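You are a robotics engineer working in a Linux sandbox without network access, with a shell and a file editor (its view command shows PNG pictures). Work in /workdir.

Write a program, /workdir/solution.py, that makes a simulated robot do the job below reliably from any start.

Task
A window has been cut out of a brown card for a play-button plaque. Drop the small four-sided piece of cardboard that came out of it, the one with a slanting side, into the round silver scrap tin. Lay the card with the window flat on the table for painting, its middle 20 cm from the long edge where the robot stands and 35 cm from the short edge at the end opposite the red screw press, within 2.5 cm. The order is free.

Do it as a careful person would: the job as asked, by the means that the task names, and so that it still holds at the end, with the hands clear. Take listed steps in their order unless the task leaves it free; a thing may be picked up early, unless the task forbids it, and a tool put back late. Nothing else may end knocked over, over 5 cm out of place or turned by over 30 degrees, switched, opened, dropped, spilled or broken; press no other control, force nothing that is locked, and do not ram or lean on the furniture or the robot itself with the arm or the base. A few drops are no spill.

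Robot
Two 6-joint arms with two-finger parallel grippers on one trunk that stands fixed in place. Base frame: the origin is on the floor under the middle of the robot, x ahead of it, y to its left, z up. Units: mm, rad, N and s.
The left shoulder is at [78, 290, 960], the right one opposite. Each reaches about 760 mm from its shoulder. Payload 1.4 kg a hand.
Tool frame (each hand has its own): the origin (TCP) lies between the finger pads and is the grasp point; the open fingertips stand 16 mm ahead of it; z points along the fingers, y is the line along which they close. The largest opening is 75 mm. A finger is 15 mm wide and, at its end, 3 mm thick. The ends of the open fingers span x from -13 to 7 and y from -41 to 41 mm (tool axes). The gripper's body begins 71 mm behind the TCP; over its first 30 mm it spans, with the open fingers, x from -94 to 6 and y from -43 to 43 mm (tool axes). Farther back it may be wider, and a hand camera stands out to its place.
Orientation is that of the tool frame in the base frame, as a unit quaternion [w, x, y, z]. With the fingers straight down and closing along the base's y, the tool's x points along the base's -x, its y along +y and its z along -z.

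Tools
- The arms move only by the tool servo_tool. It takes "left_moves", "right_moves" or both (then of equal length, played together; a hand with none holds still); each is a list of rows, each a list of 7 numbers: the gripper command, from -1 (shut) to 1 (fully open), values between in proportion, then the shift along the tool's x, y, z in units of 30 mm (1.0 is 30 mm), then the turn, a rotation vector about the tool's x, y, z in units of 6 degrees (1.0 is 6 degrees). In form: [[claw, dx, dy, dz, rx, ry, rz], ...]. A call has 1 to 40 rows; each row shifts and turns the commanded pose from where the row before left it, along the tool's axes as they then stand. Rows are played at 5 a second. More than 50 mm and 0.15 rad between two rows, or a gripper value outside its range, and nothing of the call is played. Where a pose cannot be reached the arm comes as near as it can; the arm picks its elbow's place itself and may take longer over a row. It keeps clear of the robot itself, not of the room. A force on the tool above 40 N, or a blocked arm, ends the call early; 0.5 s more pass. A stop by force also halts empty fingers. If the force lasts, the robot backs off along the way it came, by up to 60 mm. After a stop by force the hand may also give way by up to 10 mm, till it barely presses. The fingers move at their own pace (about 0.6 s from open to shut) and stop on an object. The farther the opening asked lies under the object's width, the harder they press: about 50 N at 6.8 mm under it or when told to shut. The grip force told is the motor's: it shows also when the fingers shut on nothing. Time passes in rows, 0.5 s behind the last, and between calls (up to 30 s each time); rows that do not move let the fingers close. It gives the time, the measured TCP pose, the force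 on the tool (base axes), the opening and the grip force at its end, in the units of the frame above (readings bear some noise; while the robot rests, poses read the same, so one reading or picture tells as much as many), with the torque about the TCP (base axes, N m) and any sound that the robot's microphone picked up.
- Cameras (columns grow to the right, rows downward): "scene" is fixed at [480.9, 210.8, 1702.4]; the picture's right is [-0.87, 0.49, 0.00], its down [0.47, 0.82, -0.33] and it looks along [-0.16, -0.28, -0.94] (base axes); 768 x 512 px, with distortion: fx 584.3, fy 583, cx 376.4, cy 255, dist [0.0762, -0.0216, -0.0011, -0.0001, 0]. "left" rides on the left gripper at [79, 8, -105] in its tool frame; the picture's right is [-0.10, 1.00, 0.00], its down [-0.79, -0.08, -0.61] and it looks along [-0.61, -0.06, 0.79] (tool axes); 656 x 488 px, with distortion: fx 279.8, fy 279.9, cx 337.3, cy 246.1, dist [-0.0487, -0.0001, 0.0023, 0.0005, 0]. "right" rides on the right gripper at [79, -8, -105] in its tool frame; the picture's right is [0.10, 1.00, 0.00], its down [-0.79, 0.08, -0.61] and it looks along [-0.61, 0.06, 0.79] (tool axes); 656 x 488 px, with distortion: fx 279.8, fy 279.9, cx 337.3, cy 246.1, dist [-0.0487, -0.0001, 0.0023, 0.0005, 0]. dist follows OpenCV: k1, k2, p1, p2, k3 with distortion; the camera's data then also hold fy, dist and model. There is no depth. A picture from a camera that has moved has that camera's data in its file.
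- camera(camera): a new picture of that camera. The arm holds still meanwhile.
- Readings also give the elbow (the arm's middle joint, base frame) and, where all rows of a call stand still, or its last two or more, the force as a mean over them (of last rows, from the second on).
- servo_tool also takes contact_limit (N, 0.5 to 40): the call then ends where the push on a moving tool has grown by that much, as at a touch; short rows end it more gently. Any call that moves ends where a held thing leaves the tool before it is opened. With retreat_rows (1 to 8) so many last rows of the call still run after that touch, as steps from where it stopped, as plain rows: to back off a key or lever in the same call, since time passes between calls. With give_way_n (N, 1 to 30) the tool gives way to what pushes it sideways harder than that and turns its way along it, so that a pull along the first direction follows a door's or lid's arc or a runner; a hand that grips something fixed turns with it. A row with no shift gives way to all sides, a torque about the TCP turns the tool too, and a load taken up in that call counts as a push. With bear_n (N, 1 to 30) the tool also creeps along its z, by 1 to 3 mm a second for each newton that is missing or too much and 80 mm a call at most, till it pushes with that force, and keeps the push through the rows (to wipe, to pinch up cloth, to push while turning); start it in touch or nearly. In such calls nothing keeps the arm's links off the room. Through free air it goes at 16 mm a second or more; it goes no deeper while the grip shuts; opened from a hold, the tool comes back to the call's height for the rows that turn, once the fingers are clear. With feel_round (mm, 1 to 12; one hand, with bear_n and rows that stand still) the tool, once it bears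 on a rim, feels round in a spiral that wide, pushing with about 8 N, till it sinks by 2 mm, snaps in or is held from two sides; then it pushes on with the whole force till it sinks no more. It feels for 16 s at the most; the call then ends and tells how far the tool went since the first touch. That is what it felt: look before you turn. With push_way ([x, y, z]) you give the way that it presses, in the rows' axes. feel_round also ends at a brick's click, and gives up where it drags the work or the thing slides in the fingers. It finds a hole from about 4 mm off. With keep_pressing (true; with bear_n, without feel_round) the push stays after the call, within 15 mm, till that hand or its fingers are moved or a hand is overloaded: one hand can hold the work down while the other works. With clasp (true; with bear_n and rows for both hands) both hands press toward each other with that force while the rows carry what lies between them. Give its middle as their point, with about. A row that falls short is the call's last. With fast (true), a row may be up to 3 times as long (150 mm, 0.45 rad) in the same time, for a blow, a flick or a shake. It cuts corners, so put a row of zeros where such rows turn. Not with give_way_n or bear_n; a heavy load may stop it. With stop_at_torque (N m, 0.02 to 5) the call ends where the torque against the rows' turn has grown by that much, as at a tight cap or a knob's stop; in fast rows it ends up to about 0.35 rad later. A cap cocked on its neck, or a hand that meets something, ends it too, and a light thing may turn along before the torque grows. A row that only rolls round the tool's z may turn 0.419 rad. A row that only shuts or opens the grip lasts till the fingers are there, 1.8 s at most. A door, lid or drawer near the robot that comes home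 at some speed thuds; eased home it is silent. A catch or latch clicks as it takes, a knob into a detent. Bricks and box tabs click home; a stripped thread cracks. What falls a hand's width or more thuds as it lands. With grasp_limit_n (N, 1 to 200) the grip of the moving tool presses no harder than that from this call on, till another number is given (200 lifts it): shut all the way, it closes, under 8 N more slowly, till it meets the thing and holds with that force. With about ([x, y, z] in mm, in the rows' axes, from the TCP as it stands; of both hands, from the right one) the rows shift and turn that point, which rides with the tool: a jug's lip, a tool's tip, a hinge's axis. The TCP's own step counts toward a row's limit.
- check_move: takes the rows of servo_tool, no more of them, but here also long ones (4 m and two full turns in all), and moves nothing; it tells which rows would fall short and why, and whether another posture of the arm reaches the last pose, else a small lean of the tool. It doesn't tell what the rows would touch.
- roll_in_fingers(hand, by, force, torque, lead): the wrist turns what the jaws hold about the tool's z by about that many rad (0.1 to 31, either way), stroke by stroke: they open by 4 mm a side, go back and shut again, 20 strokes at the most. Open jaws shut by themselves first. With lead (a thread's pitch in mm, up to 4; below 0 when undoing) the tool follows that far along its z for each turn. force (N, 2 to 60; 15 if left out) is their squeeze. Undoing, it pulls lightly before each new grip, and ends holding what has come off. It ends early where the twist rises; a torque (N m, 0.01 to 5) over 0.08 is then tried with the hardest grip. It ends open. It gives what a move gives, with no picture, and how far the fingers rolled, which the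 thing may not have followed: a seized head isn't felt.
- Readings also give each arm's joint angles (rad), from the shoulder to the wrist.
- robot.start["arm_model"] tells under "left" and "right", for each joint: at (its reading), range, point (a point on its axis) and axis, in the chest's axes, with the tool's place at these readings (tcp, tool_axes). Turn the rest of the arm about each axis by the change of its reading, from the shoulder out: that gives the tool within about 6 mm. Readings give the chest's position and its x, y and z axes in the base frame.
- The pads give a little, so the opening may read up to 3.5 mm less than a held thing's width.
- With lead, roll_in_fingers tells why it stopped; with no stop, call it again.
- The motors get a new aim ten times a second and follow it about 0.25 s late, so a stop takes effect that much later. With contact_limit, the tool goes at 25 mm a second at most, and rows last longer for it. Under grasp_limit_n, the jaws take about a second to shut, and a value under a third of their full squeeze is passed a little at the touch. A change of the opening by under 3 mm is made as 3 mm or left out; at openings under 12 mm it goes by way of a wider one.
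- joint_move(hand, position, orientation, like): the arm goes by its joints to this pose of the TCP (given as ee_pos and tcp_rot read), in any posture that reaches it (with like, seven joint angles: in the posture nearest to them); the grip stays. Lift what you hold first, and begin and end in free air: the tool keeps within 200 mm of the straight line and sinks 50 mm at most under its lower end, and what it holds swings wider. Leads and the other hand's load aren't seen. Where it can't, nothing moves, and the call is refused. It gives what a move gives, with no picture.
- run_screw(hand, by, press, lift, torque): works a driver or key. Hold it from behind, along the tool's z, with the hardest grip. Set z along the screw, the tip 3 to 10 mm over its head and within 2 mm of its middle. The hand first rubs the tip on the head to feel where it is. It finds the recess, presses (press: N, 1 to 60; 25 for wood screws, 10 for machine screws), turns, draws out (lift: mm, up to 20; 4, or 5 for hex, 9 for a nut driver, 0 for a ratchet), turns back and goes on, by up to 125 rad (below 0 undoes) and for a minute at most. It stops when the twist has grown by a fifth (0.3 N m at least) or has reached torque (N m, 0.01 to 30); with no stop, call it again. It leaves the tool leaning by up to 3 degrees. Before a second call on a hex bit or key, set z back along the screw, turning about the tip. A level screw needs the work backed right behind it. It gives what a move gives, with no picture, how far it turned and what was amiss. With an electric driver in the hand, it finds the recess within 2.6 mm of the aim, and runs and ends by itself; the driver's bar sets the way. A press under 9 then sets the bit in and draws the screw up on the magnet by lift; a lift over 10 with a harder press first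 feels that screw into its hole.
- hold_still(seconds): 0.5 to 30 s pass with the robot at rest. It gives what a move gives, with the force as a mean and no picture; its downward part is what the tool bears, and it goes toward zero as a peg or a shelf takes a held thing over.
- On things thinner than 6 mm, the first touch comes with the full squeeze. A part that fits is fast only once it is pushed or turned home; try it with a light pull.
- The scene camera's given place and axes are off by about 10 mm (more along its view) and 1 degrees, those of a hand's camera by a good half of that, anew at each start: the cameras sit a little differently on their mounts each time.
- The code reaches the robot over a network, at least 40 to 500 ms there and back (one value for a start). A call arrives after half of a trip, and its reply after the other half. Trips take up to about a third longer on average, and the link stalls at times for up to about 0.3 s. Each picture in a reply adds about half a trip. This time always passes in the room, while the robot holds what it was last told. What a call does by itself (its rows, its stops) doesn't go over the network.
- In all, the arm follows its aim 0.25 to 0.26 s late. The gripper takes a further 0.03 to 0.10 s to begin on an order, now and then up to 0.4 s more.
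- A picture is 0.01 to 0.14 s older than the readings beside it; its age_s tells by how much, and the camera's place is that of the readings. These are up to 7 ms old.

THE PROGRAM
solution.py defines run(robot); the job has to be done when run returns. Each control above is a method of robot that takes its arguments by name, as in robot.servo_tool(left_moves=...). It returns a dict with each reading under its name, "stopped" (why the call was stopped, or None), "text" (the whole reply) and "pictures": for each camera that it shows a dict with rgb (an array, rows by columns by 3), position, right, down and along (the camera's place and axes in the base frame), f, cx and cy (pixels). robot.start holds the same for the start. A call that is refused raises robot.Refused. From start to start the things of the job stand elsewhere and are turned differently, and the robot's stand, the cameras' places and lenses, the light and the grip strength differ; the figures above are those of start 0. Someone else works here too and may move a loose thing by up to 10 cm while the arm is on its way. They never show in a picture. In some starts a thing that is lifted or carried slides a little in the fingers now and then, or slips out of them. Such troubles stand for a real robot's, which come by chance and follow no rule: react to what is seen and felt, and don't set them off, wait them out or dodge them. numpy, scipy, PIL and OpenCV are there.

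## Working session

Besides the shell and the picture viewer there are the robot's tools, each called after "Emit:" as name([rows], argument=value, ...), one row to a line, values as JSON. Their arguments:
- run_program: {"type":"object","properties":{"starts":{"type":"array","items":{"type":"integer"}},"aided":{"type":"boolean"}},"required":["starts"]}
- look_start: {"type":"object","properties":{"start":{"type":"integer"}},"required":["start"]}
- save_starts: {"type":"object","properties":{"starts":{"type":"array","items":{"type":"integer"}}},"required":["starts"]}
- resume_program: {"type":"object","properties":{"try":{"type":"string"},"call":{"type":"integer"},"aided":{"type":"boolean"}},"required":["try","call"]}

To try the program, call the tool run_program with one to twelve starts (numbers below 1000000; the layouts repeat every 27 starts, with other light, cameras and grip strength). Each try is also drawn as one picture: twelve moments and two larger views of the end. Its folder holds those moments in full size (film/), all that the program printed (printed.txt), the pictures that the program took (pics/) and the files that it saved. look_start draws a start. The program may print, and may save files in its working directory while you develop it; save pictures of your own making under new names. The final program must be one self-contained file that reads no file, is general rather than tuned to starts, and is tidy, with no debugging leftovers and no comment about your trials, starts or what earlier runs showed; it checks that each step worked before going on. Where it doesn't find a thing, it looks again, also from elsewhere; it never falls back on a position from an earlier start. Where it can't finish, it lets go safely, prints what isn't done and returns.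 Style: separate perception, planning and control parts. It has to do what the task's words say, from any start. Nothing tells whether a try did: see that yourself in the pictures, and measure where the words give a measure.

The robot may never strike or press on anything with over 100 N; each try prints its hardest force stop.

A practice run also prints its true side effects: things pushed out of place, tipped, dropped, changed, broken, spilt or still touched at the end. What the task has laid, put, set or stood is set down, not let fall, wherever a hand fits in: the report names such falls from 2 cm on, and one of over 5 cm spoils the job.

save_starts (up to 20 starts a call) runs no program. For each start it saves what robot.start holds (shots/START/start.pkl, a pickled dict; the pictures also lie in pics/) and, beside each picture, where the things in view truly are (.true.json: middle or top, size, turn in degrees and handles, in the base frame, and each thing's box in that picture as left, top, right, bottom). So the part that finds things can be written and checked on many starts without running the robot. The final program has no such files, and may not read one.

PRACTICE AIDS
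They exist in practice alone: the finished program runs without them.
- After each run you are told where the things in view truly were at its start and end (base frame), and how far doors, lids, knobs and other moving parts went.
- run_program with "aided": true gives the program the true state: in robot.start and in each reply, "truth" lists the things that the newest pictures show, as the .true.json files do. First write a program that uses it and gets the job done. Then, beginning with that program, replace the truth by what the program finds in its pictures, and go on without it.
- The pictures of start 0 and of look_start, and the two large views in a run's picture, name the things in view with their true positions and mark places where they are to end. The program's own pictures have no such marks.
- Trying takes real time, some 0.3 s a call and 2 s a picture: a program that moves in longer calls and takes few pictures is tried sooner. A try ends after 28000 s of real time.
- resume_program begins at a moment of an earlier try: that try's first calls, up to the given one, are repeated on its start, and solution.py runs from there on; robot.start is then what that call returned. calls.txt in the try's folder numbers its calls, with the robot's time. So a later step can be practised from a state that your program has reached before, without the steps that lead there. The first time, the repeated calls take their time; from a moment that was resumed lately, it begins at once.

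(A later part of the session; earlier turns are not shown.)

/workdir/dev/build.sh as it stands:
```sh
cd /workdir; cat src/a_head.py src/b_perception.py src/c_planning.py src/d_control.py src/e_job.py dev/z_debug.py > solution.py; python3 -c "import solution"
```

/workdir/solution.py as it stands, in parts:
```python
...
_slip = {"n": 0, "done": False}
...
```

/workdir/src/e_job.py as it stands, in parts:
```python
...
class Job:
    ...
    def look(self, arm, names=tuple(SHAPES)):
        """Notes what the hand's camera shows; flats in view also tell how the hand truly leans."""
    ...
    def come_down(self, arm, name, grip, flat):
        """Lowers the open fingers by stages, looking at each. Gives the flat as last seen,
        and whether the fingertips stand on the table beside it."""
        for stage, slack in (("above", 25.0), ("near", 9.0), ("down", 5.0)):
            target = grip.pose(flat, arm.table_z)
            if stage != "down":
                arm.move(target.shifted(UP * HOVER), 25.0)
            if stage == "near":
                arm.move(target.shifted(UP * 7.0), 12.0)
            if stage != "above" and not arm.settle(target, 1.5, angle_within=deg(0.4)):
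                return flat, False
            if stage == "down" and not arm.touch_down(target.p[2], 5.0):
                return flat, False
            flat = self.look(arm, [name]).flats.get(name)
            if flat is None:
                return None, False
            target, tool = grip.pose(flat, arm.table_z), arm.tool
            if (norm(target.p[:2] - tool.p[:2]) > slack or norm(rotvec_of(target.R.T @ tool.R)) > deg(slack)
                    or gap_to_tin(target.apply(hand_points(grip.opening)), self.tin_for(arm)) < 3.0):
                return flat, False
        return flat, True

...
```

```bash
cd /workdir && cat src/b_perception.py
```

```text
# ======================================================================================
# Perception
# ======================================================================================

OFF_PICTURE = -99.0
NO_LEAN = np.zeros(3)
GOOD_FIT = 0.5                # pixels between an outline and its model, in the mean


class View:
    """A picture with the pose of its camera (axes: right, down, along)."""

    def __init__(self, picture):
        rgb = without_cast(np.asarray(picture["rgb"], np.float32))
        self.f = picture["f"]
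        self.K = np.array([[self.f, 0.0, picture["cx"]],
                           [0.0, picture.get("fy", self.f), picture["cy"]], [0.0, 0.0, 1.0]])
        self.dist = np.array(picture.get("dist", np.zeros(5)), float)
        axes = np.array([picture["right"], picture["down"], picture["along"]], float).T
        self.pose = Pose(turn(rotvec_of(axes)), np.array(picture["position"], float))
        self.smooth = cv2.GaussianBlur(rgb, (0, 0), 0.7)
        self.log_light = np.log(self.smooth.mean(axis=2) + 20.0)
        self.blue_light = cv2.GaussianBlur((rgb[..., 2] / 255.0) ** 2.2, (0, 0), 0.7)
        self.free = np.pad(np.ones(np.subtract(rgb.shape[:2], 4), np.uint8), 2)

    @cached_property
    def outlines(self):
        return brown_outlines(self)

    def rays(self, pixels):
        """Pixels as undistorted points at depth 1."""
        until = (cv2.TERM_CRITERIA_COUNT | cv2.TERM_CRITERIA_EPS, 30, 1e-9)
        pixels = np.asarray(pixels, float).reshape(-1, 1, 2)
        return cv2.undistortPointsIter(pixels, self.K, self.dist, None, None, until).reshape(-1, 2)

    def on_plane(self, rays, z, lean=NO_LEAN):
        """Where the rays meet the level plane at height z; far away if they don't."""
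        ways = np.c_[rays, np.ones(len(rays))] @ (turn(lean) @ self.pose.R).T
        reach = (self.pose.p[2] - z) / np.maximum(-ways[:, 2], 1e-3)
        return self.pose.p[:2] + ways[:, :2] * reach[:, None]

    def pixels(self, points, pose=None):
        """Pixels of these points; those beyond the lens's field come out off the picture."""
        local = (pose or self.pose).inverse().apply(points)
        x, y = (local[:, :2] / np.maximum(local[:, 2:], 1e-3)).T
        k1, k2, p1, p2, k3 = self.dist
        r2 = np.minimum(x * x + y * y, 9.0)
        gain = 1.0 + r2 * (k1 + r2 * (k2 + r2 * k3))
        bent = np.c_[x * gain + 2 * p1 * x * y + p2 * (r2 + 2 * x * x),
                     y * gain + p1 * (r2 + 2 * y * y) + 2 * p2 * x * y]
        field = 1.3 * norm(self.K[:2, 2]) / self.f
        return np.where((r2 < field ** 2)[:, None], bent * np.diag(self.K)[:2] + self.K[:2, 2], OFF_PICTURE)

    def hide(self, points):
        """Notes that the solid which these points span blocks the view."""
        pixels = self.pixels(points)
        hull = cv2.convexHull(pixels[pixels[:, 0] != OFF_PICTURE].astype(np.int32))
        cv2.fillConvexPoly(self.free, hull, 0)
        cv2.polylines(self.free, [hull], True, 0, 16)

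    def shows(self, pixels):
        return sample(self.free, pixels) > 0

    def colours(self, pixels):
        """Colours at these pixels; black off the picture."""
        return np.stack([sample(self.smooth[..., k], pixels) for k in range(3)], axis=-1)

    def colours_at(self, xy, z, pose=None):
        """Colours of these points of the level plane at height z."""
        flat = xy.reshape(-1, 2)
        return self.colours(self.pixels(np.c_[flat, np.full(len(flat), z)], pose).reshape(xy.shape))


def without_cast(rgb):
    """The picture scaled so that its pale surfaces, the table and the walls, are grey."""
    colours = rgb[::4, ::4].reshape(-1, 3) + 1.0
    colours = colours[colours.max(axis=1) < max(252.0, np.percentile(colours.max(axis=1), 10) + 1.0)]
    light = colours.mean(axis=1)
    cast = np.median((colours / light[:, None])[light >= np.median(light)], axis=0)
    balanced = rgb / cast
    balanced[..., 2] = np.where(rgb[..., 2] > 251.0, balanced.max(axis=2), balanced[..., 2])      # overexposed
    return balanced


def sample(image, pixels):
    return ndimage.map_coordinates(image, [pixels[..., 1], pixels[..., 0]], order=1)


def warmth(rgb):
    return (rgb[..., 0] - rgb[..., 2]) / (rgb[..., 0] + rgb[..., 2] + 20.0)


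def is_warm(rgb):
    return warmth(rgb) > 0.18


def is_brown(rgb):
    return is_warm(rgb) & (rgb[..., 0] > 35)


def robust(misses, scale):
    """Residuals whose squares grow only slowly beyond the scale."""
    return np.sign(misses) * np.sqrt(np.log1p((misses / scale) ** 2))


def normals_of(curve):
    tangent = np.roll(curve, -2, axis=0) - np.roll(curve, 2, axis=0)
    return np.c_[-tangent[:, 1], tangent[:, 0]] / (norm(tangent)[:, None] + 1e-9)


# ---------------------------------------------------------------------------- cardboard

def brown_outlines(view):
    """For each brown patch, the rays through its boundary where that borders on the pale table."""
    with_dark_sides = ndimage.binary_dilation(is_brown(view.smooth), iterations=7, mask=is_warm(view.smooth))
    count, labels, stats, _ = cv2.connectedComponentsWithStats(with_dark_sides.astype(np.uint8))
    outlines = []
    for label in range(1, count):
        if stats[label, cv2.CC_STAT_AREA] < 120:
            continue
        contours, _ = cv2.findContours((labels == label).astype(np.uint8),
                                       cv2.RETR_CCOMP, cv2.CHAIN_APPROX_NONE)
        parts = [sharp_boundary(view, c[:, 0].astype(float)) for c in contours if len(c) >= 20]
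        if sum(map(len, parts)) >= 40:
            outlines.append(view.rays(np.vstack(parts)))
    return outlines


def sharp_boundary(view, contour):
    """Moves a contour's points onto the rise in blue from the cardboard to the table."""
    contour = ndimage.gaussian_filter1d(contour, 1.5, axis=0, mode="wrap")
    normals = normals_of(contour)
    steps = np.arange(-3.0, 6.01, 0.25)
    blue = sample(view.blue_light, contour[:, None] + normals[:, None] * steps[:, None])
    rise, middles = np.diff(blue, axis=1), steps[1:] - 0.125
    near_peak = abs(middles - middles[rise.argmax(axis=1)][:, None]) < 2.0
    weight = np.clip(rise - 0.3 * rise.max(axis=1, keepdims=True), 0.0, None) * near_peak
    shift = weight @ middles / (weight.sum(axis=1) + 1e-9)
    boundary, beyond = contour + normals * shift[:, None], blue[:, -6:].min(axis=1)
    clear = (beyond > 2.2 * blue[:, :4].mean(axis=1)) & (beyond > 0.03) & (shift > -1.5) & (shift < 4.0)
    return boundary[clear & view.shows(boundary)]


def silhouette(flat, camera, table_z):
    """The flat's sides as the camera sees them: the lower rim of those that face it."""
    starts, ends = sides_of(flat.loops())
    way, to_camera = ends - starts, camera.p[:2] - starts
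    facing = to_camera[:, 0] * way[:, 1] > to_camera[:, 1] * way[:, 0]
    z = table_z + np.where(facing, 0.0, THICKNESS)
    seen = [(np.c_[xy, z] - camera.p) @ camera.R for xy in (starts, ends)]
    return [s[:, :2] / np.maximum(s[:, 2:], 1.0) for s in seen]


def rough_matches(points, shape):
    """The best few placings of the shape on these table points, by a search over a grid."""
    cells = square_grid(130.0, 2.0)
    gap = abs(offsets_from_sides(cells.reshape(-1, 2), *sides_of(shape))).reshape(cells.shape[:2])
    gap = np.minimum(gap, 8.0)
    points = points[::max(1, len(points) // 60)]
    middle = points.mean(axis=0)
    shifts = square_grid(32.0, 4.0).reshape(-1, 2)
    matches = []
    for mirrored in (False, True):
        flip = np.array([1.0, -1.0 if mirrored else 1.0])
        for yaw in deg(np.arange(-180.0, 180.0, 6.0)):
            local = ((points - middle) @ turn2(yaw) * flip)[None] + shifts[:, None]
            index = np.clip(np.rint((local + 130.0) / 2.0).astype(int), 0, len(gap) - 1)
            cost = gap[index[..., 0], index[..., 1]].mean(axis=1)
            xy = middle - turn2(yaw) @ (shifts[cost.argmin()] * flip)
            matches.append((cost.min(), Flat(shape, xy, yaw, mirrored)))
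    best = []
    for cost, flat in sorted(matches, key=lambda match: match[0]):
        if cost < 4.5 and all(flat.mirrored != other.mirrored or abs(wrap(flat.yaw - other.yaw)) > 0.4
                              for other in best):
            best.append(flat)
    return best[:3]


@dataclass
class Sighting:
    """A flat fitted to an outline, with what that tells of the camera's lean and the table."""
    flat: Flat
    outline: np.ndarray
    lean: np.ndarray
    table_z: float
    misfit: float = np.inf


def fit_flats(view, sightings, lean_sd, height_sd):
    """Fits the flats' places, the camera's lean and the table's height to the outlines together."""
    lean, table_z = sightings[0].lean, sightings[0].table_z
    outlines = [s.outline[::max(1, len(s.outline) // 200)] for s in sightings]

    def unpack(x):
        camera = Pose(turn([x[0] / 100, x[1] / 100, 0.0]) @ view.pose.R, view.pose.p)
        flats = [Flat(s.flat.shape, place[:2], place[2] / 50, s.flat.mirrored)
                 for s, place in zip(sightings, x[3:].reshape(-1, 3))]
        return camera, table_z + x[2], flats

    def misses(x):
        camera, z, flats = unpack(x)
        return [view.f * offsets_from_sides(outline, *silhouette(flat, camera, z))
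                for flat, outline in zip(flats, outlines)]

    def residuals(x, scale):
        return np.r_[0.6 * robust(np.concatenate(misses(x)), scale), x[:2] / 100 / lean_sd, x[2] / height_sd]

    x = np.r_[lean[:2] * 100, 0.0, np.concatenate([[*s.flat.xy, s.flat.yaw * 50] for s in sightings])]
    for scale in (3.0, 0.5):
        x = least_squares(residuals, x, args=(scale,), method="lm", diff_step=1e-6,
                          xtol=1e-5, ftol=1e-4, max_nfev=400).x
    camera, z, flats = unpack(x)
    fitted = []
    for sighting, flat, miss in zip(sightings, flats, misses(x)):
        true = np.mean(abs(miss) < 1.0) > 0.8 and is_borne_out(view, flat, sighting.outline, camera, z)
        fitted.append(Sighting(flat, sighting.outline, np.r_[x[:2] / 100, 0.0], z,
                               np.minimum(abs(miss), 2.0).mean() if true else np.inf))
    return fitted


def is_borne_out(view, flat, outline, camera, table_z):
    """Whether the flat is seen well, shows along its loops, and is brown just where it should be.

    Seen from near, where a mistake is unlikely, the fingers may hide more of it."""
    sight = np.r_[flat.xy, table_z] - camera.p
    pixel = norm(sight) ** 2 / -sight[2] / view.f
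    least = np.interp(norm(sight), [230.0, 380.0], [0.55, 0.85])
    for loop in flat.loops():
        rim = points_round(loop, 4.0)
        seen = camera.inverse().apply(np.c_[rim, np.full(len(rim), table_z + THICKNESS / 2)])
        gap = norm((seen[:, :2] / seen[:, 2:])[:, None] - outline[None]).min(axis=1)
        if np.mean(gap * seen[:, 2] < 1.5 + 1.5 * seen[:, 2] / view.f) < least:
            return False
    cells = flat.xy + square_grid(70.0, 3.0).reshape(-1, 2)
    outside = distance_outside(cells, flat.loops())
    brown = is_brown(view.colours_at(cells, table_z + THICKNESS, camera))
    return (pixel < 3.2 and brown[outside < -2.5].mean() > least
            and brown[(outside > 2.0 + 2.0 * pixel) & (outside < 14.0)].mean() < 0.12)


def first_guesses(view, outline, area, table_z, lean_sd):
    """Leans of the camera and heights of the table to fit from: as known, and as the area has it."""
    if table_z is None:
        share = hull_area(view.on_plane(outline, view.pose.p[2] - 100.0)) / area
        return [(NO_LEAN, view.pose.p[2] - 100.0 / np.sqrt(share))]
    sight = view.pose.R @ np.r_[outline.mean(axis=0), 1.0]
    nods = np.outer(np.linspace(-3.0, 3.0, 25) * lean_sd, np.r_[turn2(heading(sight))[:, 1], 0.0])
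    nod = min(nods, key=lambda lean: abs(hull_area(view.on_plane(outline, table_z, lean)) - area))
    return [(lean, table_z) for lean in ([NO_LEAN, nod] if norm(nod) > deg(1.6) else [NO_LEAN])]


def find_flat(view, shape, table_z, lean_sd, height_sd):
    """The sighting of this shape that fits best, or None. Without table_z, its size gives that."""
    area, best = hull_area(shape[0]), None
    for outline in view.outlines:
        for lean, z in first_guesses(view, outline, area, table_z, lean_sd):
            points = view.on_plane(outline, z, lean)
            if not (0.5 < hull_area(points) / area < 1.7 and 500.0 < z < 950.0
                    and norm(points.mean(axis=0)) < 1000.0):
                continue
            for flat in rough_matches(points, shape):
                fitted, = fit_flats(view, [Sighting(flat, outline, lean, z)], lean_sd, height_sd)
                plausible = abs(fitted.table_z - z) < 4 * height_sd and norm(fitted.lean) < 4 * lean_sd + 0.02
                if plausible and fitted.misfit < (best.misfit if best else GOOD_FIT):
                    best = fitted
    return best


def find_flats(view, names, table_z, lean_sd, height_sd):
    """Sightings of these flats that agree on the camera's lean and the table's height."""
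    found = {name: find_flat(view, SHAPES[name], table_z, lean_sd, height_sd) for name in names}
    found = dict(sorted(((name, s) for name, s in found.items() if s), key=lambda item: -len(item[1].outline)))
    if len(found) > 1:
        together = fit_flats(view, list(found.values()), lean_sd, height_sd)
        if all(sighting.misfit < GOOD_FIT for sighting in together):
            return dict(zip(found, together))
    return dict(list(found.items())[:1])


def slide_of(view, outline, way):
    """How far a held piece of cardboard has slid this way from its outline; 0 if that is unclear."""
    rim = points_round(outline, 1.5)
    inward = outline.mean(axis=0) - rim
    slides = np.arange(-8.0, 20.0, 0.5)

    def warm_share(points):
        return is_warm(view.colours(view.pixels(points))).mean()

    contrast = [np.mean([warm_share(rim + slide * way + margin * inward)
                         - warm_share(rim + slide * way - margin * inward) for margin in (0.05, 0.1)])
                for slide in slides]
    print("DBG slide", slides[np.argmax(contrast)], round(max(contrast), 2))
    return slides[np.argmax(contrast)] if max(contrast) > 0.4 else 0.0


# ---------------------------------------------------------------------------- fingertips

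def find_fingertip(brightness, guess):
    """The end of the dark finger that points up the picture near this pixel, or None."""
    zoom = 4
    left, top = int(guess[0]) - 45, int(guess[1]) - 45
    window = cv2.resize(brightness[top:top + 110, left:left + 90], None, fx=zoom, fy=zoom,
                        interpolation=cv2.INTER_CUBIC)
    finger, ground = np.percentile(window[-10 * zoom:], 10), np.percentile(window, 65)
    count, labels, stats, _ = cv2.connectedComponentsWithStats(
        (window < 0.55 * finger + 0.45 * ground).astype(np.uint8))
    if count < 2 or ground < 1.5 * finger:
        return None
    rows, columns = np.nonzero(labels == 1 + stats[1:, cv2.CC_STAT_AREA].argmax())
    end = rows < rows.min() + 2 * zoom
    lower = (rows > rows.min() + 9 * zoom) & (rows <= rows.min() + 10 * zoom)
    if rows.min() == 0 or np.ptp(columns[end]) > 9 * zoom or not 4 < lower.sum() / zoom ** 2 < 18:
        return None
    return np.array([left + (columns[end].mean() + 0.5) / zoom - 0.5, top + rows.min() / zoom - 0.5])


def mount_from_fingertips(views, nominal):
    """The camera's pose in the tool frame, from pictures of the open fingers; None if unclear."""
    view = views[-1]
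    brightness = np.max([v.smooth.max(axis=2) for v in views], axis=0)
    corners = TIP_CORNER * [[1, -1, 1], [1, 1, 1]]
    expected = nominal.inverse().apply(corners)
    tips = [find_fingertip(brightness, view.K[:2] @ point / point[2]) for point in expected]
    if tips[0] is None or tips[1] is None:
        return None
    rays = view.rays(tips)

    def mount(x):
        return nominal @ Pose(turn(x[:3] * deg(0.4)), x[3:] * [4.0, 4.0, 6.0])

    def residuals(x):
        seen = mount(x).inverse().apply(corners)
        return np.r_[(seen[:, :2] / seen[:, 2:] - rays).ravel() * view.f / 0.25, x]

    fit = least_squares(residuals, np.zeros(6))
    return mount(fit.x) if norm(fit.fun) < 6.5 else None


# ---------------------------------------------------------------------------------- tin

def circle(radius, count):
    angles = np.linspace(0.0, 2 * np.pi, count, endpoint=False)
    return radius * np.c_[np.cos(angles), np.sin(angles)]


def rim_candidates(view, rim_z):
    """Places where the picture, laid onto the rim's plane, shows a circle of the tin's size."""
    step = 2.0
    grid = np.stack(np.meshgrid(np.arange(150.0, 900.0, step), np.arange(-650.0, 650.0, step),
                                indexing="ij"), axis=-1)
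    light = np.log(view.colours_at(grid, rim_z).mean(axis=2) + 20.0)
    gx, gy = (ndimage.gaussian_filter(light, 1.0, order=order) for order in ((1, 0), (0, 1)))
    strength = gx * gx + gy * gy + 0.02 ** 2
    u, v = np.meshgrid(*[np.arange(-50.0, 51.0, step)] * 2, indexing="ij")
    ring = np.exp(-0.5 * ((np.hypot(u, v) - TIN_RADIUS) / 2.0) ** 2)
    ring /= ring.sum()
    angle = 2 * np.arctan2(v, u)
    score = (cv2.filter2D((gx * gx - gy * gy) / strength, -1, ring * np.cos(angle))
             + cv2.filter2D(2 * gx * gy / strength, -1, ring * np.sin(angle)))
    peaks = (score == ndimage.maximum_filter(score, 15)) & (score > 0.25)
    return grid[peaks][np.argsort(-score[peaks])][:8]


def fit_rim(view, middle, height_sd):
    """Fits the rim's middle to the picture's edges. Gives it, the share of the rim that is
    in free view, and the share that shows as an edge."""
    rim = np.c_[circle(TIN_RADIUS + 0.6, 90), np.zeros(90)]
    pixel = norm(middle - view.pose.p) / view.f
    guess = middle
    for span in (6.0, 3.0, 2.0):
        curve = view.pixels(middle + rim)
        normals, free = normals_of(curve), view.shows(curve)
        steps = np.linspace(-1.0, 1.0, 25) * max(2.0, span / pixel)
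        light = sample(view.log_light, curve[:, None] + normals[:, None] * steps[:, None])
        slope = np.gradient(light, steps, axis=1)
        found = curve + normals * steps[slope.argmax(axis=1)][:, None]
        clear = (slope.max(axis=1) > 0.03) & view.shows(found)
        if clear.sum() < 20:
            return middle, 0.0, 0.0

        def misses(centre):
            return ((view.pixels(centre + rim) - found) * normals).sum(axis=1)[clear] * pixel

        middle = least_squares(lambda c: np.r_[robust(misses(c), 1.0), 4.0 * (c[2] - guess[2]) / height_sd],
                               middle).x
    return middle, free.mean(), np.sum(abs(misses(middle)) < max(1.2, pixel)) / len(rim)


def colours_by_tin(view, tin, offsets, z):
    """Colours of these points beside the tin's axis, scaled so that the table round it is grey 180."""
    ring = view.colours_at(tin[:2] + np.vstack([circle(55.0, 60), circle(70.0, 60)]), tin[2])
    light = ring.mean(axis=1)
    table = np.median(ring[light >= np.median(light)], axis=0)
    return 180.0 * view.colours_at(tin[:2] + offsets, z) / np.maximum(table, 60.0)


def looks_like_tin(view, middle):
    """Whether the circle is grey metal in shade, perhaps with brown scraps, amid pale table."""
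    inside = colours_by_tin(view, middle, np.vstack([circle(r, 40) for r in range(6, 37, 3)]), middle[2])
    around = colours_by_tin(view, middle, circle(44.0, 60), middle[2])
    light, warm = inside.mean(axis=1), warmth(inside) > 0.12
    grey = ~warm & (np.ptp(inside, axis=1) < 0.3 * inside.max(axis=1))
    varied = np.percentile(light, 95) > 1.5 * np.percentile(light, 5)
    return (np.median(light) < 120.0 and varied and np.mean(warmth(around) > 0.12) < 0.3
            and grey.mean() > 0.1 and (grey | warm).mean() > 0.8)


def find_tin(view, table_z, height_sd):
    """The middle of the tin's rim, or None."""
    rim_z = table_z + TIN_HEIGHT
    for z in rim_z + height_sd * np.array([0.0, -1.0, 1.0] if height_sd > 5.0 else [0.0]):
        fits = [fit_rim(view, np.r_[xy, z], height_sd) for xy in rim_candidates(view, z)]
        for middle, _, share in sorted(fits, key=lambda fit: -fit[2]):
            sight = view.pose.p - middle
            if (share > 0.65 and abs(middle[2] - rim_z) < 3 * height_sd
                    and sight[2] > 0.4 * norm(sight) and looks_like_tin(view, middle)):
                return middle
    return None


def follow_tin(view, expected, reach):
    """The middle of the rim, seen from near and perhaps half hidden; None if it isn't within reach."""
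    shifts = np.mgrid[-24:25:3, -24:25:3, -24:25:6].reshape(3, -1).T
    middles = expected + shifts[norm(shifts) <= reach] @ view.pose.R.T
    rim = np.c_[circle(TIN_RADIUS, 36), np.zeros(36)]
    normals = normals_of(view.pixels(expected + rim))
    curves = view.pixels((middles[:, None] + rim).reshape(-1, 3)).reshape(len(middles), -1, 2)
    light = cv2.GaussianBlur(view.log_light, (0, 0), 2.0)
    contrast = np.clip(sample(light, curves + 5.0 * normals) - sample(light, curves - 5.0 * normals), -0.3, 0.3)
    score = (contrast * view.shows(curves)).mean(axis=1)
    fits = [fit_rim(view, middle, reach / 2) for middle in (expected, *middles[np.argsort(-score)[:4]])]
    middle, free, share = max(fits, key=lambda fit: fit[2] - (norm(fit[0] - expected) > reach))
    print("DBG follow", (middle - expected).round(1), round(free, 2), round(share, 2))
    return middle if share > max(0.25, 0.6 * free) and norm(middle - expected) <= reach else None


def shows_tin_wall(view, tin):
    """Whether the outline of the tin's wall is at this place; for a camera too low to see the rim."""
    to_camera = (view.pose.p - tin)[:2]
    round_wall = np.r_[[-1.0] * 10, np.linspace(-0.8, 0.8, 12), [1.0] * 10]
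    down_wall = np.r_[np.linspace(0.0, 0.9, 10), [1.0] * 12, np.linspace(0.9, 0.0, 10)]
    angles = heading(to_camera) + round_wall * np.arccos(min(TIN_RADIUS / norm(to_camera), 1.0))
    radii = TIN_RADIUS + TIN_WALL / 2 - TIN_TAPER * down_wall
    wall = tin + np.c_[radii * np.cos(angles), radii * np.sin(angles), -TIN_HEIGHT * down_wall]
    curve = view.pixels(wall)
    free = view.shows(curve) & np.pad(np.ones(len(wall) - 4, bool), 2)      # the ends have no normal
    if free.sum() < 12:
        return False
    across = 2.0 * normals_of(curve)[free]
    shifts = np.mgrid[-6:7, -6:7, -3:4:1.5].reshape(3, -1).T
    curves = view.pixels((shifts[:, None] + wall[free]).reshape(-1, 3)).reshape(len(shifts), -1, 2)
    contrast = abs(sample(view.log_light, curves + across) - sample(view.log_light, curves - across))
    best = contrast[np.minimum(contrast, 0.3).mean(axis=1).argmax()]
    print("DBG wall", shifts[np.minimum(contrast, 0.3).mean(axis=1).argmax()], free.sum(), round(np.mean(best > 0.06), 2))
    return np.mean(best > 0.06) > 0.75


def broadest_scrap(view, tin):
    """The width of the broadest piece of cardboard that lies well within the tin."""
    cells = square_grid(40.0, 1.0)
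    z = tin[2] - TIN_HEIGHT / 2
    colours = colours_by_tin(view, tin, cells, z)
    to_rim = (tin[2] - z) / (view.pose.p[2] - z) * (view.pose.p[:2] - tin[:2] - cells)
    brown = (warmth(colours) > 0.21) & (norm(cells + to_rim) < TIN_RADIUS) & (norm(cells) < TIN_RADIUS)
    if not brown.any():
        return 0.0
    brown &= colours[..., 0] > 0.6 * np.percentile(colours[brown][:, 0], 90)
    return 2.0 * ndimage.distance_transform_edt(brown)[norm(cells) < 20.0].max()


def way_to_overhang(view, tin):
    """The heading from the tin's axis to a piece of cardboard that lies across its rim, or None."""
    ways = circle(1.0, 90)
    rings = np.array([(TIN_RADIUS + step) * ways for step in (-4.0, 0.0, 4.0)])
    covered = (warmth(colours_by_tin(view, tin, rings, tin[2])) > 0.21).all(axis=0)
    print("DBG overhang", covered.sum())
    return heading(ways[covered].mean(axis=0)) if covered.sum() >= 7 else None


# ---------------------------------------------------------------------- table and press

def table_border(view, flat, table_z):
    """Where the bare top ends along rays that fan out from this flat, and which ends are in clear sight."""
    span, reach = 8, np.arange(20.0, 600.0, 1.5)
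    ways = circle(1.0, 540)
    points = flat.xy + ways[:, None] * reach[:, None]
    pixels = view.pixels(np.c_[points.reshape(-1, 2), np.full(points.size // 2, table_z)]).reshape(points.shape)
    light = ndimage.uniform_filter1d(np.log(view.colours(pixels) + 20.0), 3, axis=1)
    light = np.dstack([light.mean(axis=2), 1.7 * (light[..., 0] - light[..., 2])])
    hidden = ~view.shows(pixels)
    step = (abs(light[:, span:] - light[:, :-span]).max(axis=2) > 0.09) | hidden[:, span:]
    step[:, :45] &= (distance_outside(points[:, :45].reshape(-1, 2), flat.loops()[:1]) > 12.0).reshape(-1, 45)
    step[:, -span:] = True
    rays, window = np.arange(len(ways))[:, None], step.argmax(axis=1)[:, None] + np.arange(span + 4)
    window = np.minimum(window, len(reach) - 1)
    slope = abs(np.gradient(light[rays, window], axis=1)).max(axis=2)
    first_steep = (slope > 0.7 * slope.max(axis=1, keepdims=True)).argmax(axis=1)
    ends = points[rays[:, 0], window[:, 0] + first_steep]
    return ends, ~hidden[rays, window].any(axis=1) & (slope.max(axis=1) > 0.014) & (window[:, -1] < len(reach) - span)


def find_edge(ends, clear, inward, spread):
    """The straight edge, facing about this way, at which many rays end and which few pass; or None."""
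    best, support = None, 25
    for angle in heading(inward) + np.arange(-spread, spread, deg(0.5)):
        way = turn2(angle)[:, 0]
        depth = ends @ way
        offsets = np.arange(depth.min(), np.median(depth), 1.0)[:, None]
        counts = np.sum(clear & (abs(depth - offsets) < 2.0), axis=1)
        if counts.max(initial=0) > support:
            best, support = Edge(way, offsets[counts.argmax(), 0]), counts.max()
    if best is None or np.sum(best.distance(ends) < -8.0) > support:
        return None
    for reach in (4.0, 2.5):
        points = ends[clear & (abs(best.distance(ends)) < reach)]
        middle = points.mean(axis=0)
        along, across = np.linalg.svd(points - middle, full_matrices=False)[2]
        way = across * np.sign(across @ best.inward)
        best = Edge(way, middle @ way)
    gaps = np.diff(np.sort(points @ along))
    return best if gaps[gaps < 15.0].sum() > 130.0 else None


def table_edges(view, flat, table_z, press_way=None):
    """The long edge by the robot and the short edge away from the press; None where not seen."""
    ends, clear = table_border(view, flat, table_z)
    long_edge = find_edge(ends, clear, np.array([1.0, 0.0]), deg(35))
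    if long_edge is None or press_way is None:
        return long_edge, None
    inward = turn2(np.pi / 2) @ long_edge.inward
    clear &= long_edge.distance(ends) > 8.0
    return long_edge, find_edge(ends, clear, inward * np.sign(inward @ press_way), deg(4))


def red_patch(view):
    """The way to the largest deep red thing in the picture, and the solid angle that it fills."""
    r, g, b = np.moveaxis(view.smooth, 2, 0)
    red = (r > 45) & (r > 1.7 * g) & (r > 1.45 * b) & (g < 1.15 * b + 5)
    count, labels = cv2.connectedComponents(cv2.dilate(red.astype(np.uint8), np.ones((15, 15), np.uint8)))
    best = UP, 0.0
    for label in range(1, count):
        rows, columns = np.nonzero(red & (labels == label))
        ways = np.c_[view.rays(np.c_[columns, rows]), np.ones(len(rows))]
        size = np.sum(norm(ways) ** -3.0) / view.f ** 2
        if size > best[1]:
            best = view.pose.R @ ways.mean(axis=0), size
    return best
```

```bash
cd /workdir && cat src/c_planning.py src/d_control.py; cat dev/z_debug.py dev/z_slip.py
```

```text
# ======================================================================================
# Planning
# ======================================================================================

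ELBOW = 2                            # its place among the joints
EASY_BEND, LEAST_BEND = 0.65, 0.4    # of the elbow: a stretched arm reads and moves poorly


class Chain:
    """The kinematics of one arm, in the base frame.

    The tool truly stands turned about its TCP, as if the wrist joints read wrong by wrist_errors."""

    def __init__(self, start, side):
        model = start["arm_model"][side]
        chest = Pose(np.array(start["chest axes"], float).T, np.array(start["chest position"], float))
        self.moving = [i for i, axis in enumerate(model["axis"]) if any(axis)]
        self.at, self.limits, points, axes = (np.array(model[key], float)[self.moving]
                                              for key in ("at", "range", "point", "axis"))
        self.points = chest.apply(points)
        self.shoulder = self.points[0, :2]
        self.axes = axes @ chest.R.T / norm(axes)[:, None]
        self.tool = chest @ Pose(turn(rotvec_of(np.array(model["tool_axes"]).T)), np.array(model["tcp"]))
        self.wrist_errors = np.zeros(3)

    def forward(self, joints):
        """The tool's pose, the joints' axes and a point on each."""
        link, axes, points = Pose(np.eye(3), np.zeros(3)), [], []
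        for point, axis, change in zip(self.points, self.axes, joints - self.at):
            axes.append(link.R @ axis)
            points.append(link.apply(point))
            link = link @ turn_about(point, axis * change)
        return link @ self.tool, np.array(axes), np.array(points)

    def solve(self, target):
        """The joint angles that come nearest to this pose of the tool, and whether they give it."""
        joints = self.at.copy()
        for _ in range(30):
            tool, axes, points = self.forward(joints)
            miss = np.r_[target.p - tool.p, 200.0 * rotvec_of(target.R @ tool.R.T)]
            if norm(miss) < 0.5:
                return joints, True
            jacobian = np.c_[np.cross(axes, tool.p - points), 200.0 * axes]
            step = np.linalg.solve(jacobian @ jacobian.T + 50.0 * np.eye(6), jacobian @ miss)
            joints += step * min(1.0, 0.5 / abs(step).max())
            joints[ELBOW] = max(joints[ELBOW], 0.1)
        return joints, False

    def wrist_axes(self, joints):
        return self.forward(joints)[1][3:].T

    def reading_for(self, target):
        """What the arm reads when the tool truly has this pose."""
        axes = self.wrist_axes(self.solve(target)[0])
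        return Pose(turn(-axes @ self.wrist_errors) @ target.R, target.p)

    def reaches(self, target, bend=EASY_BEND):
        joints, solved = self.solve(self.reading_for(target))
        return (solved and joints[ELBOW] > bend
                and min((joints - self.limits[:, 0]).min(), (self.limits[:, 1] - joints).min()) > 0.13)

    def bearing(self, xy):
        return heading(xy[:2] - self.shoulder)


def orientation(yaw, pitch, roll=0.0):
    """Fingers down, rolled, swung forward by pitch, and facing yaw; the camera is behind them."""
    return turn(UP * yaw) @ np.diag([-1.0, 1.0, -1.0]) @ turn([0.0, -pitch, 0.0]) @ turn([roll, 0.0, 0.0])


def gap_to_tin(points, tin):
    """The least distance between these points and the tin's wall."""
    if tin is None:
        return np.inf
    beside = abs(norm(points[:, :2] - tin[:2]) - TIN_RADIUS - TIN_WALL / 2)
    return np.hypot(beside, np.maximum(points[:, 2] - tin[2], 0.0)).min() - TIN_WALL / 2


def viewing_pose(chain, mount, point, distance, least_pitch):
    """The steepest pose in reach whose camera sees the point just clear of the fingertips."""
    for pitch in np.arange(least_pitch, deg(56), deg(5)):
        R = orientation(0.0, pitch)
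        sight = R @ mount.R @ [0.0, -np.sin(deg(17)), np.cos(deg(17))]
        pose = Pose(R, point - distance * sight - R @ mount.p)
        if chain.reaches(pose):
            return pose
    return None


@dataclass
class Grip:
    """A way to pinch a flat with the fingertips down on the table, in the flat's own frame."""
    point: tuple
    across: float        # direction of the line along which the fingers close
    width: float
    opening: float       # of the fingers as they come down
    pitch: float = 0.0
    flipped: bool = False

    def pose(self, flat, table_z):
        line = flat.place(turn2(self.across)[:, 0]) - flat.xy
        R = orientation(heading(line) + (np.pi / 2 if self.flipped else -np.pi / 2), self.pitch)
        lowest = TIP + [min(5.0, 25.0 * self.pitch), 0.0, 0.0]
        return Pose(R, np.r_[flat.place(self.point), table_z] - R @ lowest)


CUT_OUT_GRIPS = [Grip((-11.0, 0.0), np.pi / 2, 49.0, 68.0)]
CARD_GRIPS = [Grip((-4.0, 29.3), np.pi / 2, 12.5, 36.0), Grip((-22.0, 29.6), np.pi / 2, 12.5, 36.0),
              Grip((-23.0, -30.3), np.pi / 2, 11.5, 36.0)]
CUT_OUT_TOUCHES = [Grip(point, across, 0.0, 14.0) for across in deg([90, 45, 135, 0])
                   for point in ((-7.0, 3.0), (-12.0, -8.0), (-12.0, 10.0), (3.0, 10.0))]
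RIM_PUSHES = [Grip((0.0, 0.0), np.pi / 2, 0.0, 22.0)]


def grip_choices(grips):
    """All variants of these grips, the most upright first."""
    for pitch in deg(np.arange(0.0, 41.0, 5.0)):
        for grip in grips:
            for flipped in (False, True):
                yield replace(grip, pitch=pitch, flipped=flipped)


def is_feasible(chain, grip, flat, table_z, tin, gap, bend):
    pose = grip.pose(flat, table_z)
    return (abs(wrap(heading(-pose.R[:, 0]) - chain.bearing(pose.p))) < deg(110)
            and gap_to_tin(pose.apply(hand_points(grip.opening)), tin) > gap
            and chain.reaches(pose, bend) and chain.reaches(pose.shifted(UP * HOVER), bend))


def plan_grip(chain, grips, flat, table_z, tin):
    """The most upright of these grips that has room, or None."""
    for gap, bend in ((14.0, EASY_BEND), (8.0, EASY_BEND), (8.0, LEAST_BEND)):
        for grip in grip_choices(grips):
            if is_feasible(chain, grip, flat, table_z, tin, gap, bend):
                return grip
    return None


def plan_draw(chain, flat, table_z, tin, long_edge):
    """A touch on the cut-out and a shift that takes it clear of the tin to be gripped, or None."""
    touch = plan_grip(chain, CUT_OUT_TOUCHES, flat, table_z, tin)
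    if touch is None:
        return None
    for way in heading(flat.xy - tin[:2]) + deg([0, -30, 30, -60, 60, -85, 85]):
        drawn = replace(flat, xy=flat.xy + DRAW * turn2(way)[:, 0])
        if ((long_edge is None or long_edge.distance(drawn.xy) > min(55.0, long_edge.distance(flat.xy)))
                and is_feasible(chain, touch, drawn, table_z, tin, 8.0, LEAST_BEND)
                and plan_grip(chain, CUT_OUT_GRIPS, drawn, table_z, tin)):
            return touch, drawn.xy - flat.xy
    return None


def plan_push(chain, tin, way):
    """For a piece that lies across the rim at this heading: the opening, and the poses between which
    the fingertips, a little under the rim's level, push it into the tin's mouth. Or None."""
    outward, tips_z = np.r_[turn2(way)[:, 0], 0.0], tin[2] - 9.0
    beyond = Flat(CUT_OUT, (tin + 2.5 * TIN_RADIUS * outward)[:2], way)
    push = plan_grip(chain, RIM_PUSHES, beyond, tips_z, tin)
    if push is None:
        return None
    start = end = push.pose(beyond, tips_z)
    while gap_to_tin(end.apply(hand_points(push.opening)), tin) > 2.0:
        end = end.shifted(-outward)
    return push.opening, start, end


def is_way_clear(grip, card, laid, table_z, tin, gap):
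    """Whether the card and the hand pass the tin on the straight way between these places."""
    for share in np.linspace(0.2, 1.0, 5):
        between = replace(card, xy=card.xy + share * (laid.xy - card.xy), yaw=card.yaw + share * (laid.yaw - card.yaw))
        rim = np.insert(points_round(between.loops()[0], 5.0), 2, table_z, axis=1)
        if gap_to_tin(np.vstack([rim, grip.pose(between, table_z).apply(hand_points(grip.opening))]), tin) < gap:
            return False
    return True


def plan_lay(chain, card, goal, table_z, tin):
    """A grip for the card and how the card is to lie at the goal, or None."""
    for gap, bend in ((14.0, EASY_BEND), (6.0, EASY_BEND), (6.0, LEAST_BEND)):
        grips = [grip for grip in grip_choices(CARD_GRIPS) if is_feasible(chain, grip, card, table_z, tin, gap, bend)]
        options = [(grip, change) for grip in grips for change in deg([0, -15, 15, -30, 30, -50, 50, -70, 70, -90, 90])]
        for grip, change in sorted(options, key=lambda option: option[0].pitch + 0.5 * abs(option[1])):
            laid = replace(card, xy=goal, yaw=card.yaw + change)
            if (is_way_clear(grip, card, laid, table_z, tin, gap)
                    and is_feasible(chain, grip, laid, table_z, tin, gap, bend)):
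                return grip, laid
    return None


def dropping_pose(R, held, width, tin):
    """The lowest pose of this orientation with the held outline (tool frame) amid the tin's mouth."""
    hand, table_z, piece = hand_points(width + RELEASE), tin[2] - TIN_HEIGHT, held @ R.T
    middle, _ = cv2.minEnclosingCircle(piece[:, :2].astype(np.float32))
    pose = Pose(R, np.r_[tin[:2] - middle, table_z + 16.0 - piece[:, 2].min()])
    while gap_to_tin(pose.apply(hand), tin) < 7.0 or pose.apply(hand)[:, 2].min() < table_z + 20.0:
        pose = pose.shifted(2.0 * UP)
    return pose


def plan_drop(chain, held, width, tin):
    """The pose in which the held outline dips aslant into the tin with most room, or None."""
    options = []
    for swing in deg([0, -20, 20, -45, 45]):
        for pitch in deg([30, 40, 45, 50, 55]):
            for roll in deg([0, -15, 15, -30, 30]):
                pose = dropping_pose(orientation(chain.bearing(tin) + swing, pitch, roll), held, width, tin)
                piece = pose.apply(held) - tin
                room, dip = TIN_RADIUS - norm(piece[:, :2]).max(), -piece[:, 2].min()
                merit = min(room, 7.0) + 0.15 * min(dip, 15.0) - 2.0 * abs(roll) - 2.0 * pitch - abs(swing)
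                options.append((merit, pose))
    for bend in (EASY_BEND, LEAST_BEND):
        for _, pose in sorted(options, key=lambda option: -option[0]):
            if chain.reaches(pose, bend) and chain.reaches(pose.shifted(UP * OVER_TIN), bend):
                return pose
    return None


def goal_between(long_edge, short_edge):
    return np.linalg.solve([long_edge.inward, short_edge.inward],
                           [long_edge.offset + FROM_LONG_EDGE, short_edge.offset + FROM_SHORT_EDGE])


# ======================================================================================
# Control
# ======================================================================================

@dataclass
class Load:
    """What a hand holds."""
    name: str
    width: float
    outline: np.ndarray      # in the tool frame
    origin: Pose             # of the tool when it took hold

    @property
    def sliding_way(self):
        """The one way in which it can slide between the fingers, in the tool frame."""
        return np.cross(UP @ self.origin.R, [0.0, 1.0, 0.0])


class Arm:
    """One arm: its moves, its camera, and what has been learnt of the errors of its readings."""

    def __init__(self, robot, side):
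        self.robot, self.side = robot, side
        self.chain = Chain(robot.start, side)
        self.take_readings(robot.start)
        self.command, self.asked_opening = self.read, FULL_OPENING
        self.open_views = [View(robot.start["pictures"][side])]
        self.given_mount = self.read.inverse() @ self.open_views[0].pose
        self.mount, self.mount_known = self.given_mount, False
        self.lean_sd, self.yaw_known = deg(3.0), False
        self.table_z, self.height_sd = None, 20.0
        self.load = None

    def take_readings(self, reply):
        w, x, y, z = reply[self.side + "_tcp_rot"]
        self.read = Pose(Rotation.from_quat([x, y, z, w]).as_matrix(),
                         np.array(reply[self.side + "_ee_pos"], float))
        self.joints = np.array(reply[self.side + "_joint angles"], float)[self.chain.moving]
        self.opening = reply[self.side + "_opening"]

    @property
    def tool(self):
        """The tool's pose, corrected."""
        return Pose(turn(self.chain.wrist_axes(self.joints) @ self.chain.wrist_errors) @ self.read.R, self.read.p)

    def learn_turn(self, rotvec):
        self.chain.wrist_errors += np.linalg.lstsq(self.chain.wrist_axes(self.joints), rotvec, rcond=0.1)[0]

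    def doubt(self):
        """Gives the next look more room to correct the hand's lean and height."""
        self.lean_sd, self.height_sd = max(self.lean_sd, deg(1.5)), max(self.height_sd, 8.0)

    def picture(self):
        """A new view from the hand's camera, with the camera's corrected pose."""
        view = View(self.robot.camera(camera=self.side)["pictures"][self.side])
        self.read = view.pose @ self.given_mount.inverse()
        if not self.mount_known and self.opening > FULL_OPENING - 0.5:
            self.open_views.append(view)
            mount = mount_from_fingertips(self.open_views, self.given_mount) if len(self.open_views) > 2 else None
            if mount is not None:
                self.mount, self.mount_known = mount, True
        view.pose = self.tool @ self.mount
        for part in (*finger_points(self.opening), BODY_POINTS):
            view.hide(self.tool.apply(part))
        if self.load:
            view.hide(self.tool.apply(self.load.outline))
        return view

    def play(self, command, pace, rests=0, **limits):
        """Leads the commanded pose straight to this one, pace mm a row. False if cut short."""
        shift, rotvec = command.p - self.command.p, rotvec_of(self.command.R.T @ command.R)
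        count = int(np.clip(np.ceil(max(norm(shift) / pace, norm(rotvec) / min(0.12, 0.008 * pace))), 1, 36))
        claw = 2.0 * self.asked_opening / FULL_OPENING - 1.0
        rows = [[claw, *(shift @ self.command.R @ turn(rotvec * i / count) / count / 30.0),
                 *(rotvec / count / deg(6.0))] for i in range(count)]
        rows += [[claw] + [0.0] * 6] * rests
        reply = self.robot.servo_tool(**{self.side + "_moves": np.array(rows).tolist()}, **limits)
        self.take_readings(reply)
        whole = not reply["stopped"] and "out of reach" not in reply["text"]
        if not whole:
            print("DBG short:", [l for l in reply["text"].split("\n") if "reach" in l or "stopped" in l])
        self.command = command if whole else self.read
        return whole

    def move(self, target, pace=30.0):
        return self.play(self.chain.reading_for(target), pace)

    def shift(self, shift, pace=12.0):
        return self.play(self.command.shifted(shift), pace)

    def settle(self, target, within, height_within=np.inf, angle_within=deg(0.6)):
        """Takes up what the soft joints leave between the tool and the target."""
        for _ in range(6):
            tool = self.tool
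            shift, rotvec = target.p - tool.p, rotvec_of(target.R @ tool.R.T)
            if abs(shift[2]) < height_within:
                shift[2] = 0.0
            tilt = rotvec @ tool.R * [1.0, 0.4, 0.4]
            print("DBG settle", shift.round(1), np.degrees(rotvec @ tool.R).round(1))
            if norm(shift) < within and norm(tilt) < angle_within:
                return True
            if not self.play(Pose(turn(rotvec) @ self.command.R, self.command.p + shift), 12.0):
                return False
        return norm(shift) < 2 * within and norm(tilt) < 2 * angle_within

    def glide(self, target, step=45.0):
        """Goes straight to the target in short stretches, each steered by where the tool is."""
        start = self.tool
        rotvec = rotvec_of(target.R @ start.R.T)
        count = int(np.ceil(max(norm(target.p - start.p) / step, norm(rotvec) / deg(15), 1.0)))
        lag = (self.command.p - self.read.p) * [1.0, 1.0, 0.0]
        for share in np.arange(1, count + 1) / count:
            aim = self.chain.reading_for(Pose(turn(share * rotvec) @ start.R, start.p + share * (target.p - start.p)))
            if not self.play(Pose(aim.R @ self.read.R.T @ self.command.R, aim.p + lag), 12.0):
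                return False
            lag = self.command.p - self.read.p
        return True

    def rise(self, height):
        """Goes straight up till the TCP is at about this height."""
        target = Pose(self.tool.R, np.r_[self.read.p[:2], height])
        if self.read.p[2] < height - 3.0:
            return self.move(target.shifted(7.0 * UP), 12.0)
        return True

    def holds(self, width):
        return abs(self.opening - width + 1.0) < 4.5

    def set_fingers(self, opening, **limits):
        self.asked_opening = opening
        return self.play(self.command, 30.0, rests=2, **limits)

    def release(self, opening):
        self.set_fingers(min(opening, FULL_OPENING))
        self.load = None

    def touch_down(self, expected_z, within):
        """Lowers the hand till something stops it. False unless that is about at the expected height."""
        drop = max(self.read.p[2] - expected_z + 4.0, self.command.p[2] - expected_z + 7.0)
        for _ in range(6):
            before = self.read.p[2]
            if not self.shift(-drop * UP, pace=4.0):
                return False
            print("DBG touch", round(drop, 1), round(self.read.p[2] - expected_z, 1), round(self.command.p[2] - expected_z, 1))
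            if drop <= 4.0 and before - self.read.p[2] < 0.7 and self.read.p[2] < expected_z + within:
                return True
            drop = 4.0
        return False




import builtins as _b, pickle as _pk
_log, _recs, _state = open("log.txt", "w"), [], {"truth": {}, "pics": 0}


def print(*a):
    _b.print(*a, file=_log, flush=True)
    if not str(a[0]).startswith(("DBG", "  ")):
        _b.print(*a)


def record(view, z, arm=None, tin=None, reach=None):
    r = dict(index=_state["pics"], cam=arm.side if arm else "scene", R=view.pose.R, p=view.pose.p, z=z, truth=dict(_state["truth"]),
             lean_sd=arm.lean_sd if arm else deg(.6), height_sd=arm.height_sd if arm else 40., tin=tin, stage={36.: 0, 12.: 1, 7.: 2}.get(reach))
    if arm:
        r.update(tool=(arm.tool.R, arm.tool.p), opening=arm.opening, load=arm.load.outline.copy() if arm.load else None)
    _recs.append(r)
    _pk.dump(_recs, open("records.pkl", "wb"))
    return ""


class _Spy:
    def __init__(self, robot):
        self._r, self._last, self._n, self.job = robot, {}, 0, None
        self._truth(robot.start)
        self.start = dict(robot.start)
        if not all(side in self.start.get("pictures", {}) for side in SIDES):
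            print("resumed with", list(self.start))
            self.start["pictures"] = {side: robot.camera(camera=side)["pictures"][side] for side in SIDES}

    def _truth(self, reply):
        for t in reply.get("truth") or []:
            if t.get("name") in ("cardboard cut-out", "scrap tin", "window card"):
                now = (tuple(t["centre"]), t.get("yaw"), t.get("tilt"))
                _state["truth"][t["name"]] = (np.array(now[0]), *now[1:])
                if self._last.get(t["name"]) != now:
                    extra = ""
                    for arm in self.job.arms if self.job else []:
                        if arm.load and arm.load.name in t["name"] and arm.side + "_ee_pos" in reply and "cardboard" * (arm.load.name == "card") not in ("cardboard" if "cut" in t["name"] else "x",):
                            arm.take_readings(reply)
                            extra = f"in tool {arm.tool.inverse().apply(np.array(now[0])).round()} tool tilt {np.degrees(np.arccos((arm.tool.R @ arm.load.origin.R.T)[2, 2])):.0f} opening {arm.opening}"
                    print("   TRUE", t["name"], *now, extra)
                self._last[t["name"]] = now

    def __getattr__(self, name):
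        f = getattr(self._r, name)
        if name not in ("camera", "servo_tool", "hold_still", "joint_move"):
            return f

        def call(**kw):
            reply = f(**kw)
            self._n += 1
            if name == "camera":
                _state["pics"] += 1
                print("   pic #" + str(_state["pics"]), "call", self._n, kw["camera"])
            elif reply.get("stopped") or "sound" in reply["text"].lower():
                print("   call", self._n, reply.get("stopped"), [l for l in reply["text"].split("\n") if "sound" in l.lower()])
            self._truth(reply)
            return reply
        return call


def run(robot):
    spy = _Spy(robot)
    spy.job = Job(spy)
    spy.job.run()


import os as _os
_plain = Arm.play
_slip = {"n": 0, "done": False}
_rng = np.random.default_rng(int.from_bytes(_os.urandom(4), "big"))
_slip["at"], _slip["share"] = 2, _rng.uniform(0.62, 0.85)


def _play(self, command, pace, rests=0, **limits):
    if self.load and self.load.name == "cut-out" and not _slip["done"]:
        _slip["n"] += 1
        if _slip["n"] == _slip["at"]:
            _slip["done"], s = True, _slip["share"]
            part = Pose(turn(s * rotvec_of(command.R @ self.command.R.T)) @ self.command.R, self.command.p + s * (command.p - self.command.p))
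            _plain(self, part, pace)
            print("TEST slip", _slip, self.read.p.round())
            self.asked_opening = 60.0
            _plain(self, self.command, 30.0, rests=3)
            self.asked_opening = 0.0
            _plain(self, self.command, 30.0, rests=5)
            return False
    return _plain(self, command, pace, rests, **limits)


Arm.play = _play
```

```bash
cd /workdir && cp -r src src_bak_ctx5 2>/dev/null; python3 - <<'E'
import re
p='src/e_job.py'; s=open(p).read()
old='''            flat = self.look(arm, [name]).flats.get(name)
            if flat is None:
                return None, False
'''
new='''            seen = self.look(arm, [name]).flats.get(name)
            if seen is None and (stage == "above" or grip.width > 0.0):     # fingers set on a flat hide it
                return None, False
            flat = seen or flat
'''
assert old in s
s=s.replace(old,new)
s=s.replace("and whether the fingertips stand on the table beside it.","and whether the fingertips stand where the grip has them.")
open(p,'w').write(s)
E
cat dev/tc.py; ls runs | tail -30
```

```text
import os; os.environ['OMP_NUM_THREADS']='1'
import sys;sys.path.insert(0,'/workdir/dev')
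from data import *
cv2.setNumThreads(1)
def cov(view,tin,steps):
    ways = circle(1.0, 90)
    rings = np.array([(TIN_RADIUS + step) * ways for step in steps])
    return int((warmth(colours_by_tin(view, tin, rings, tin[2])) > 0.21).all(axis=0).sum())
def one(r):
    v=view(r); t=find_tin(v,r['z'],r['height_sd']); c=r['truth'].get('cardboard cut-out')
    if t is None or norm(v.pose.p-t)>360: return None
    return tag(r),None if c is None else (int(c[0][2]),c[2]),cov(v,t,(-4,0,4)),cov(v,t,(-3,0,3,6)),round(broadest_scrap(v,t))
L=[r for r in looks(sys.argv[1]) if r['cam']=='right' and r.get('load') is None and r['p'][2]>r['z']+120 and r.get('index',0)>8]
R=[x for x in pmap(one,L) if x]
print(len(R)); 
for x in R:
    if x[2]>0: print(*x)
print([ (x[1],x[4]) for x in R if x[1] and 770<x[1][0]<800])
022_start81
022_start82
022_start83
022_start84
022_start85
022_start86
022_start87
023_start106
023_start107
023_start82
023_start88
023_start89
023_start91
023_start92
023_start95
023_start96
023_start99
looks000.pkl
looks011.pkl
looks012.pkl
looks013.pkl
looks014.pkl
looks016.pkl
looks017.pkl
looks018.pkl
looks019.pkl
looks020.pkl
looks021.pkl
looks022.pkl
looks023.pkl
```

```bash
cd /workdir && sed -i 's/if covered.sum() >= 7 else None/if covered.sum() >= 3 else None/' src/b_perception.py && sh dev/build.sh && rm -f log.txt && for n in 017 020 023; do python3 dev/tc.py $n | grep -v DBG | cut -c1-700; done
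```

```text
12
[((780, 26), 32), ((781, 28), 35), ((782, 31), 37), ((780, 26), 32), ((782, 30), 36), ((781, 29), 36), ((781, 29), 30), ((782, 30), 39), ((783, 31), 39), ((780, 28), 38), ((782, 29), 40), ((782, 28), 34)]
14
[((780, 27), 33), ((781, 28), 37), ((781, 26), 37), ((781, 27), 34), ((782, 30), 37), ((781, 25), 33), ((782, 32), 35), ((781, 25), 36), ((781, 26), 37), ((780, 27), 31), ((782, 28), 38), ((782, 31), 36)]
184
23:82:32r (804, 0) 19 17 36
23:99:36r (804, 0) 6 4 46
[((782, 36), 22), ((780, 43), 10), ((781, 154), 36), ((781, 25), 37), ((780, 24), 30), ((780, 157), 46), ((786, 39), 6)]
```

```bash
cd /workdir && sh dev/build.sh && cat dev/z_slip.py >> solution.py && rm -f log.txt && grep -h "TEST slip" runs/023_start{88,107,99}/printed.txt; ls runs/023_start88
```

```text
TEST slip {'n': 2, 'done': True, 'at': 2, 'share': 0.7377639402659955} [ 530. -228.  861.]
TEST slip {'n': 2, 'done': True, 'at': 2, 'share': 0.7357813187302467} [ 521. -222.  862.]
TEST slip {'n': 2, 'done': True, 'at': 2, 'share': 0.6685584903633833} [627. -52. 875.]
calls.txt
film
film.png
log.txt
pics
printed.txt
records.pkl
solution.py
```

```bash
cd /workdir && cat >> solution.py <<'E'
_slip["share"] = 0.7365
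E
rm -f log.txt
```

```text
(no output)
```

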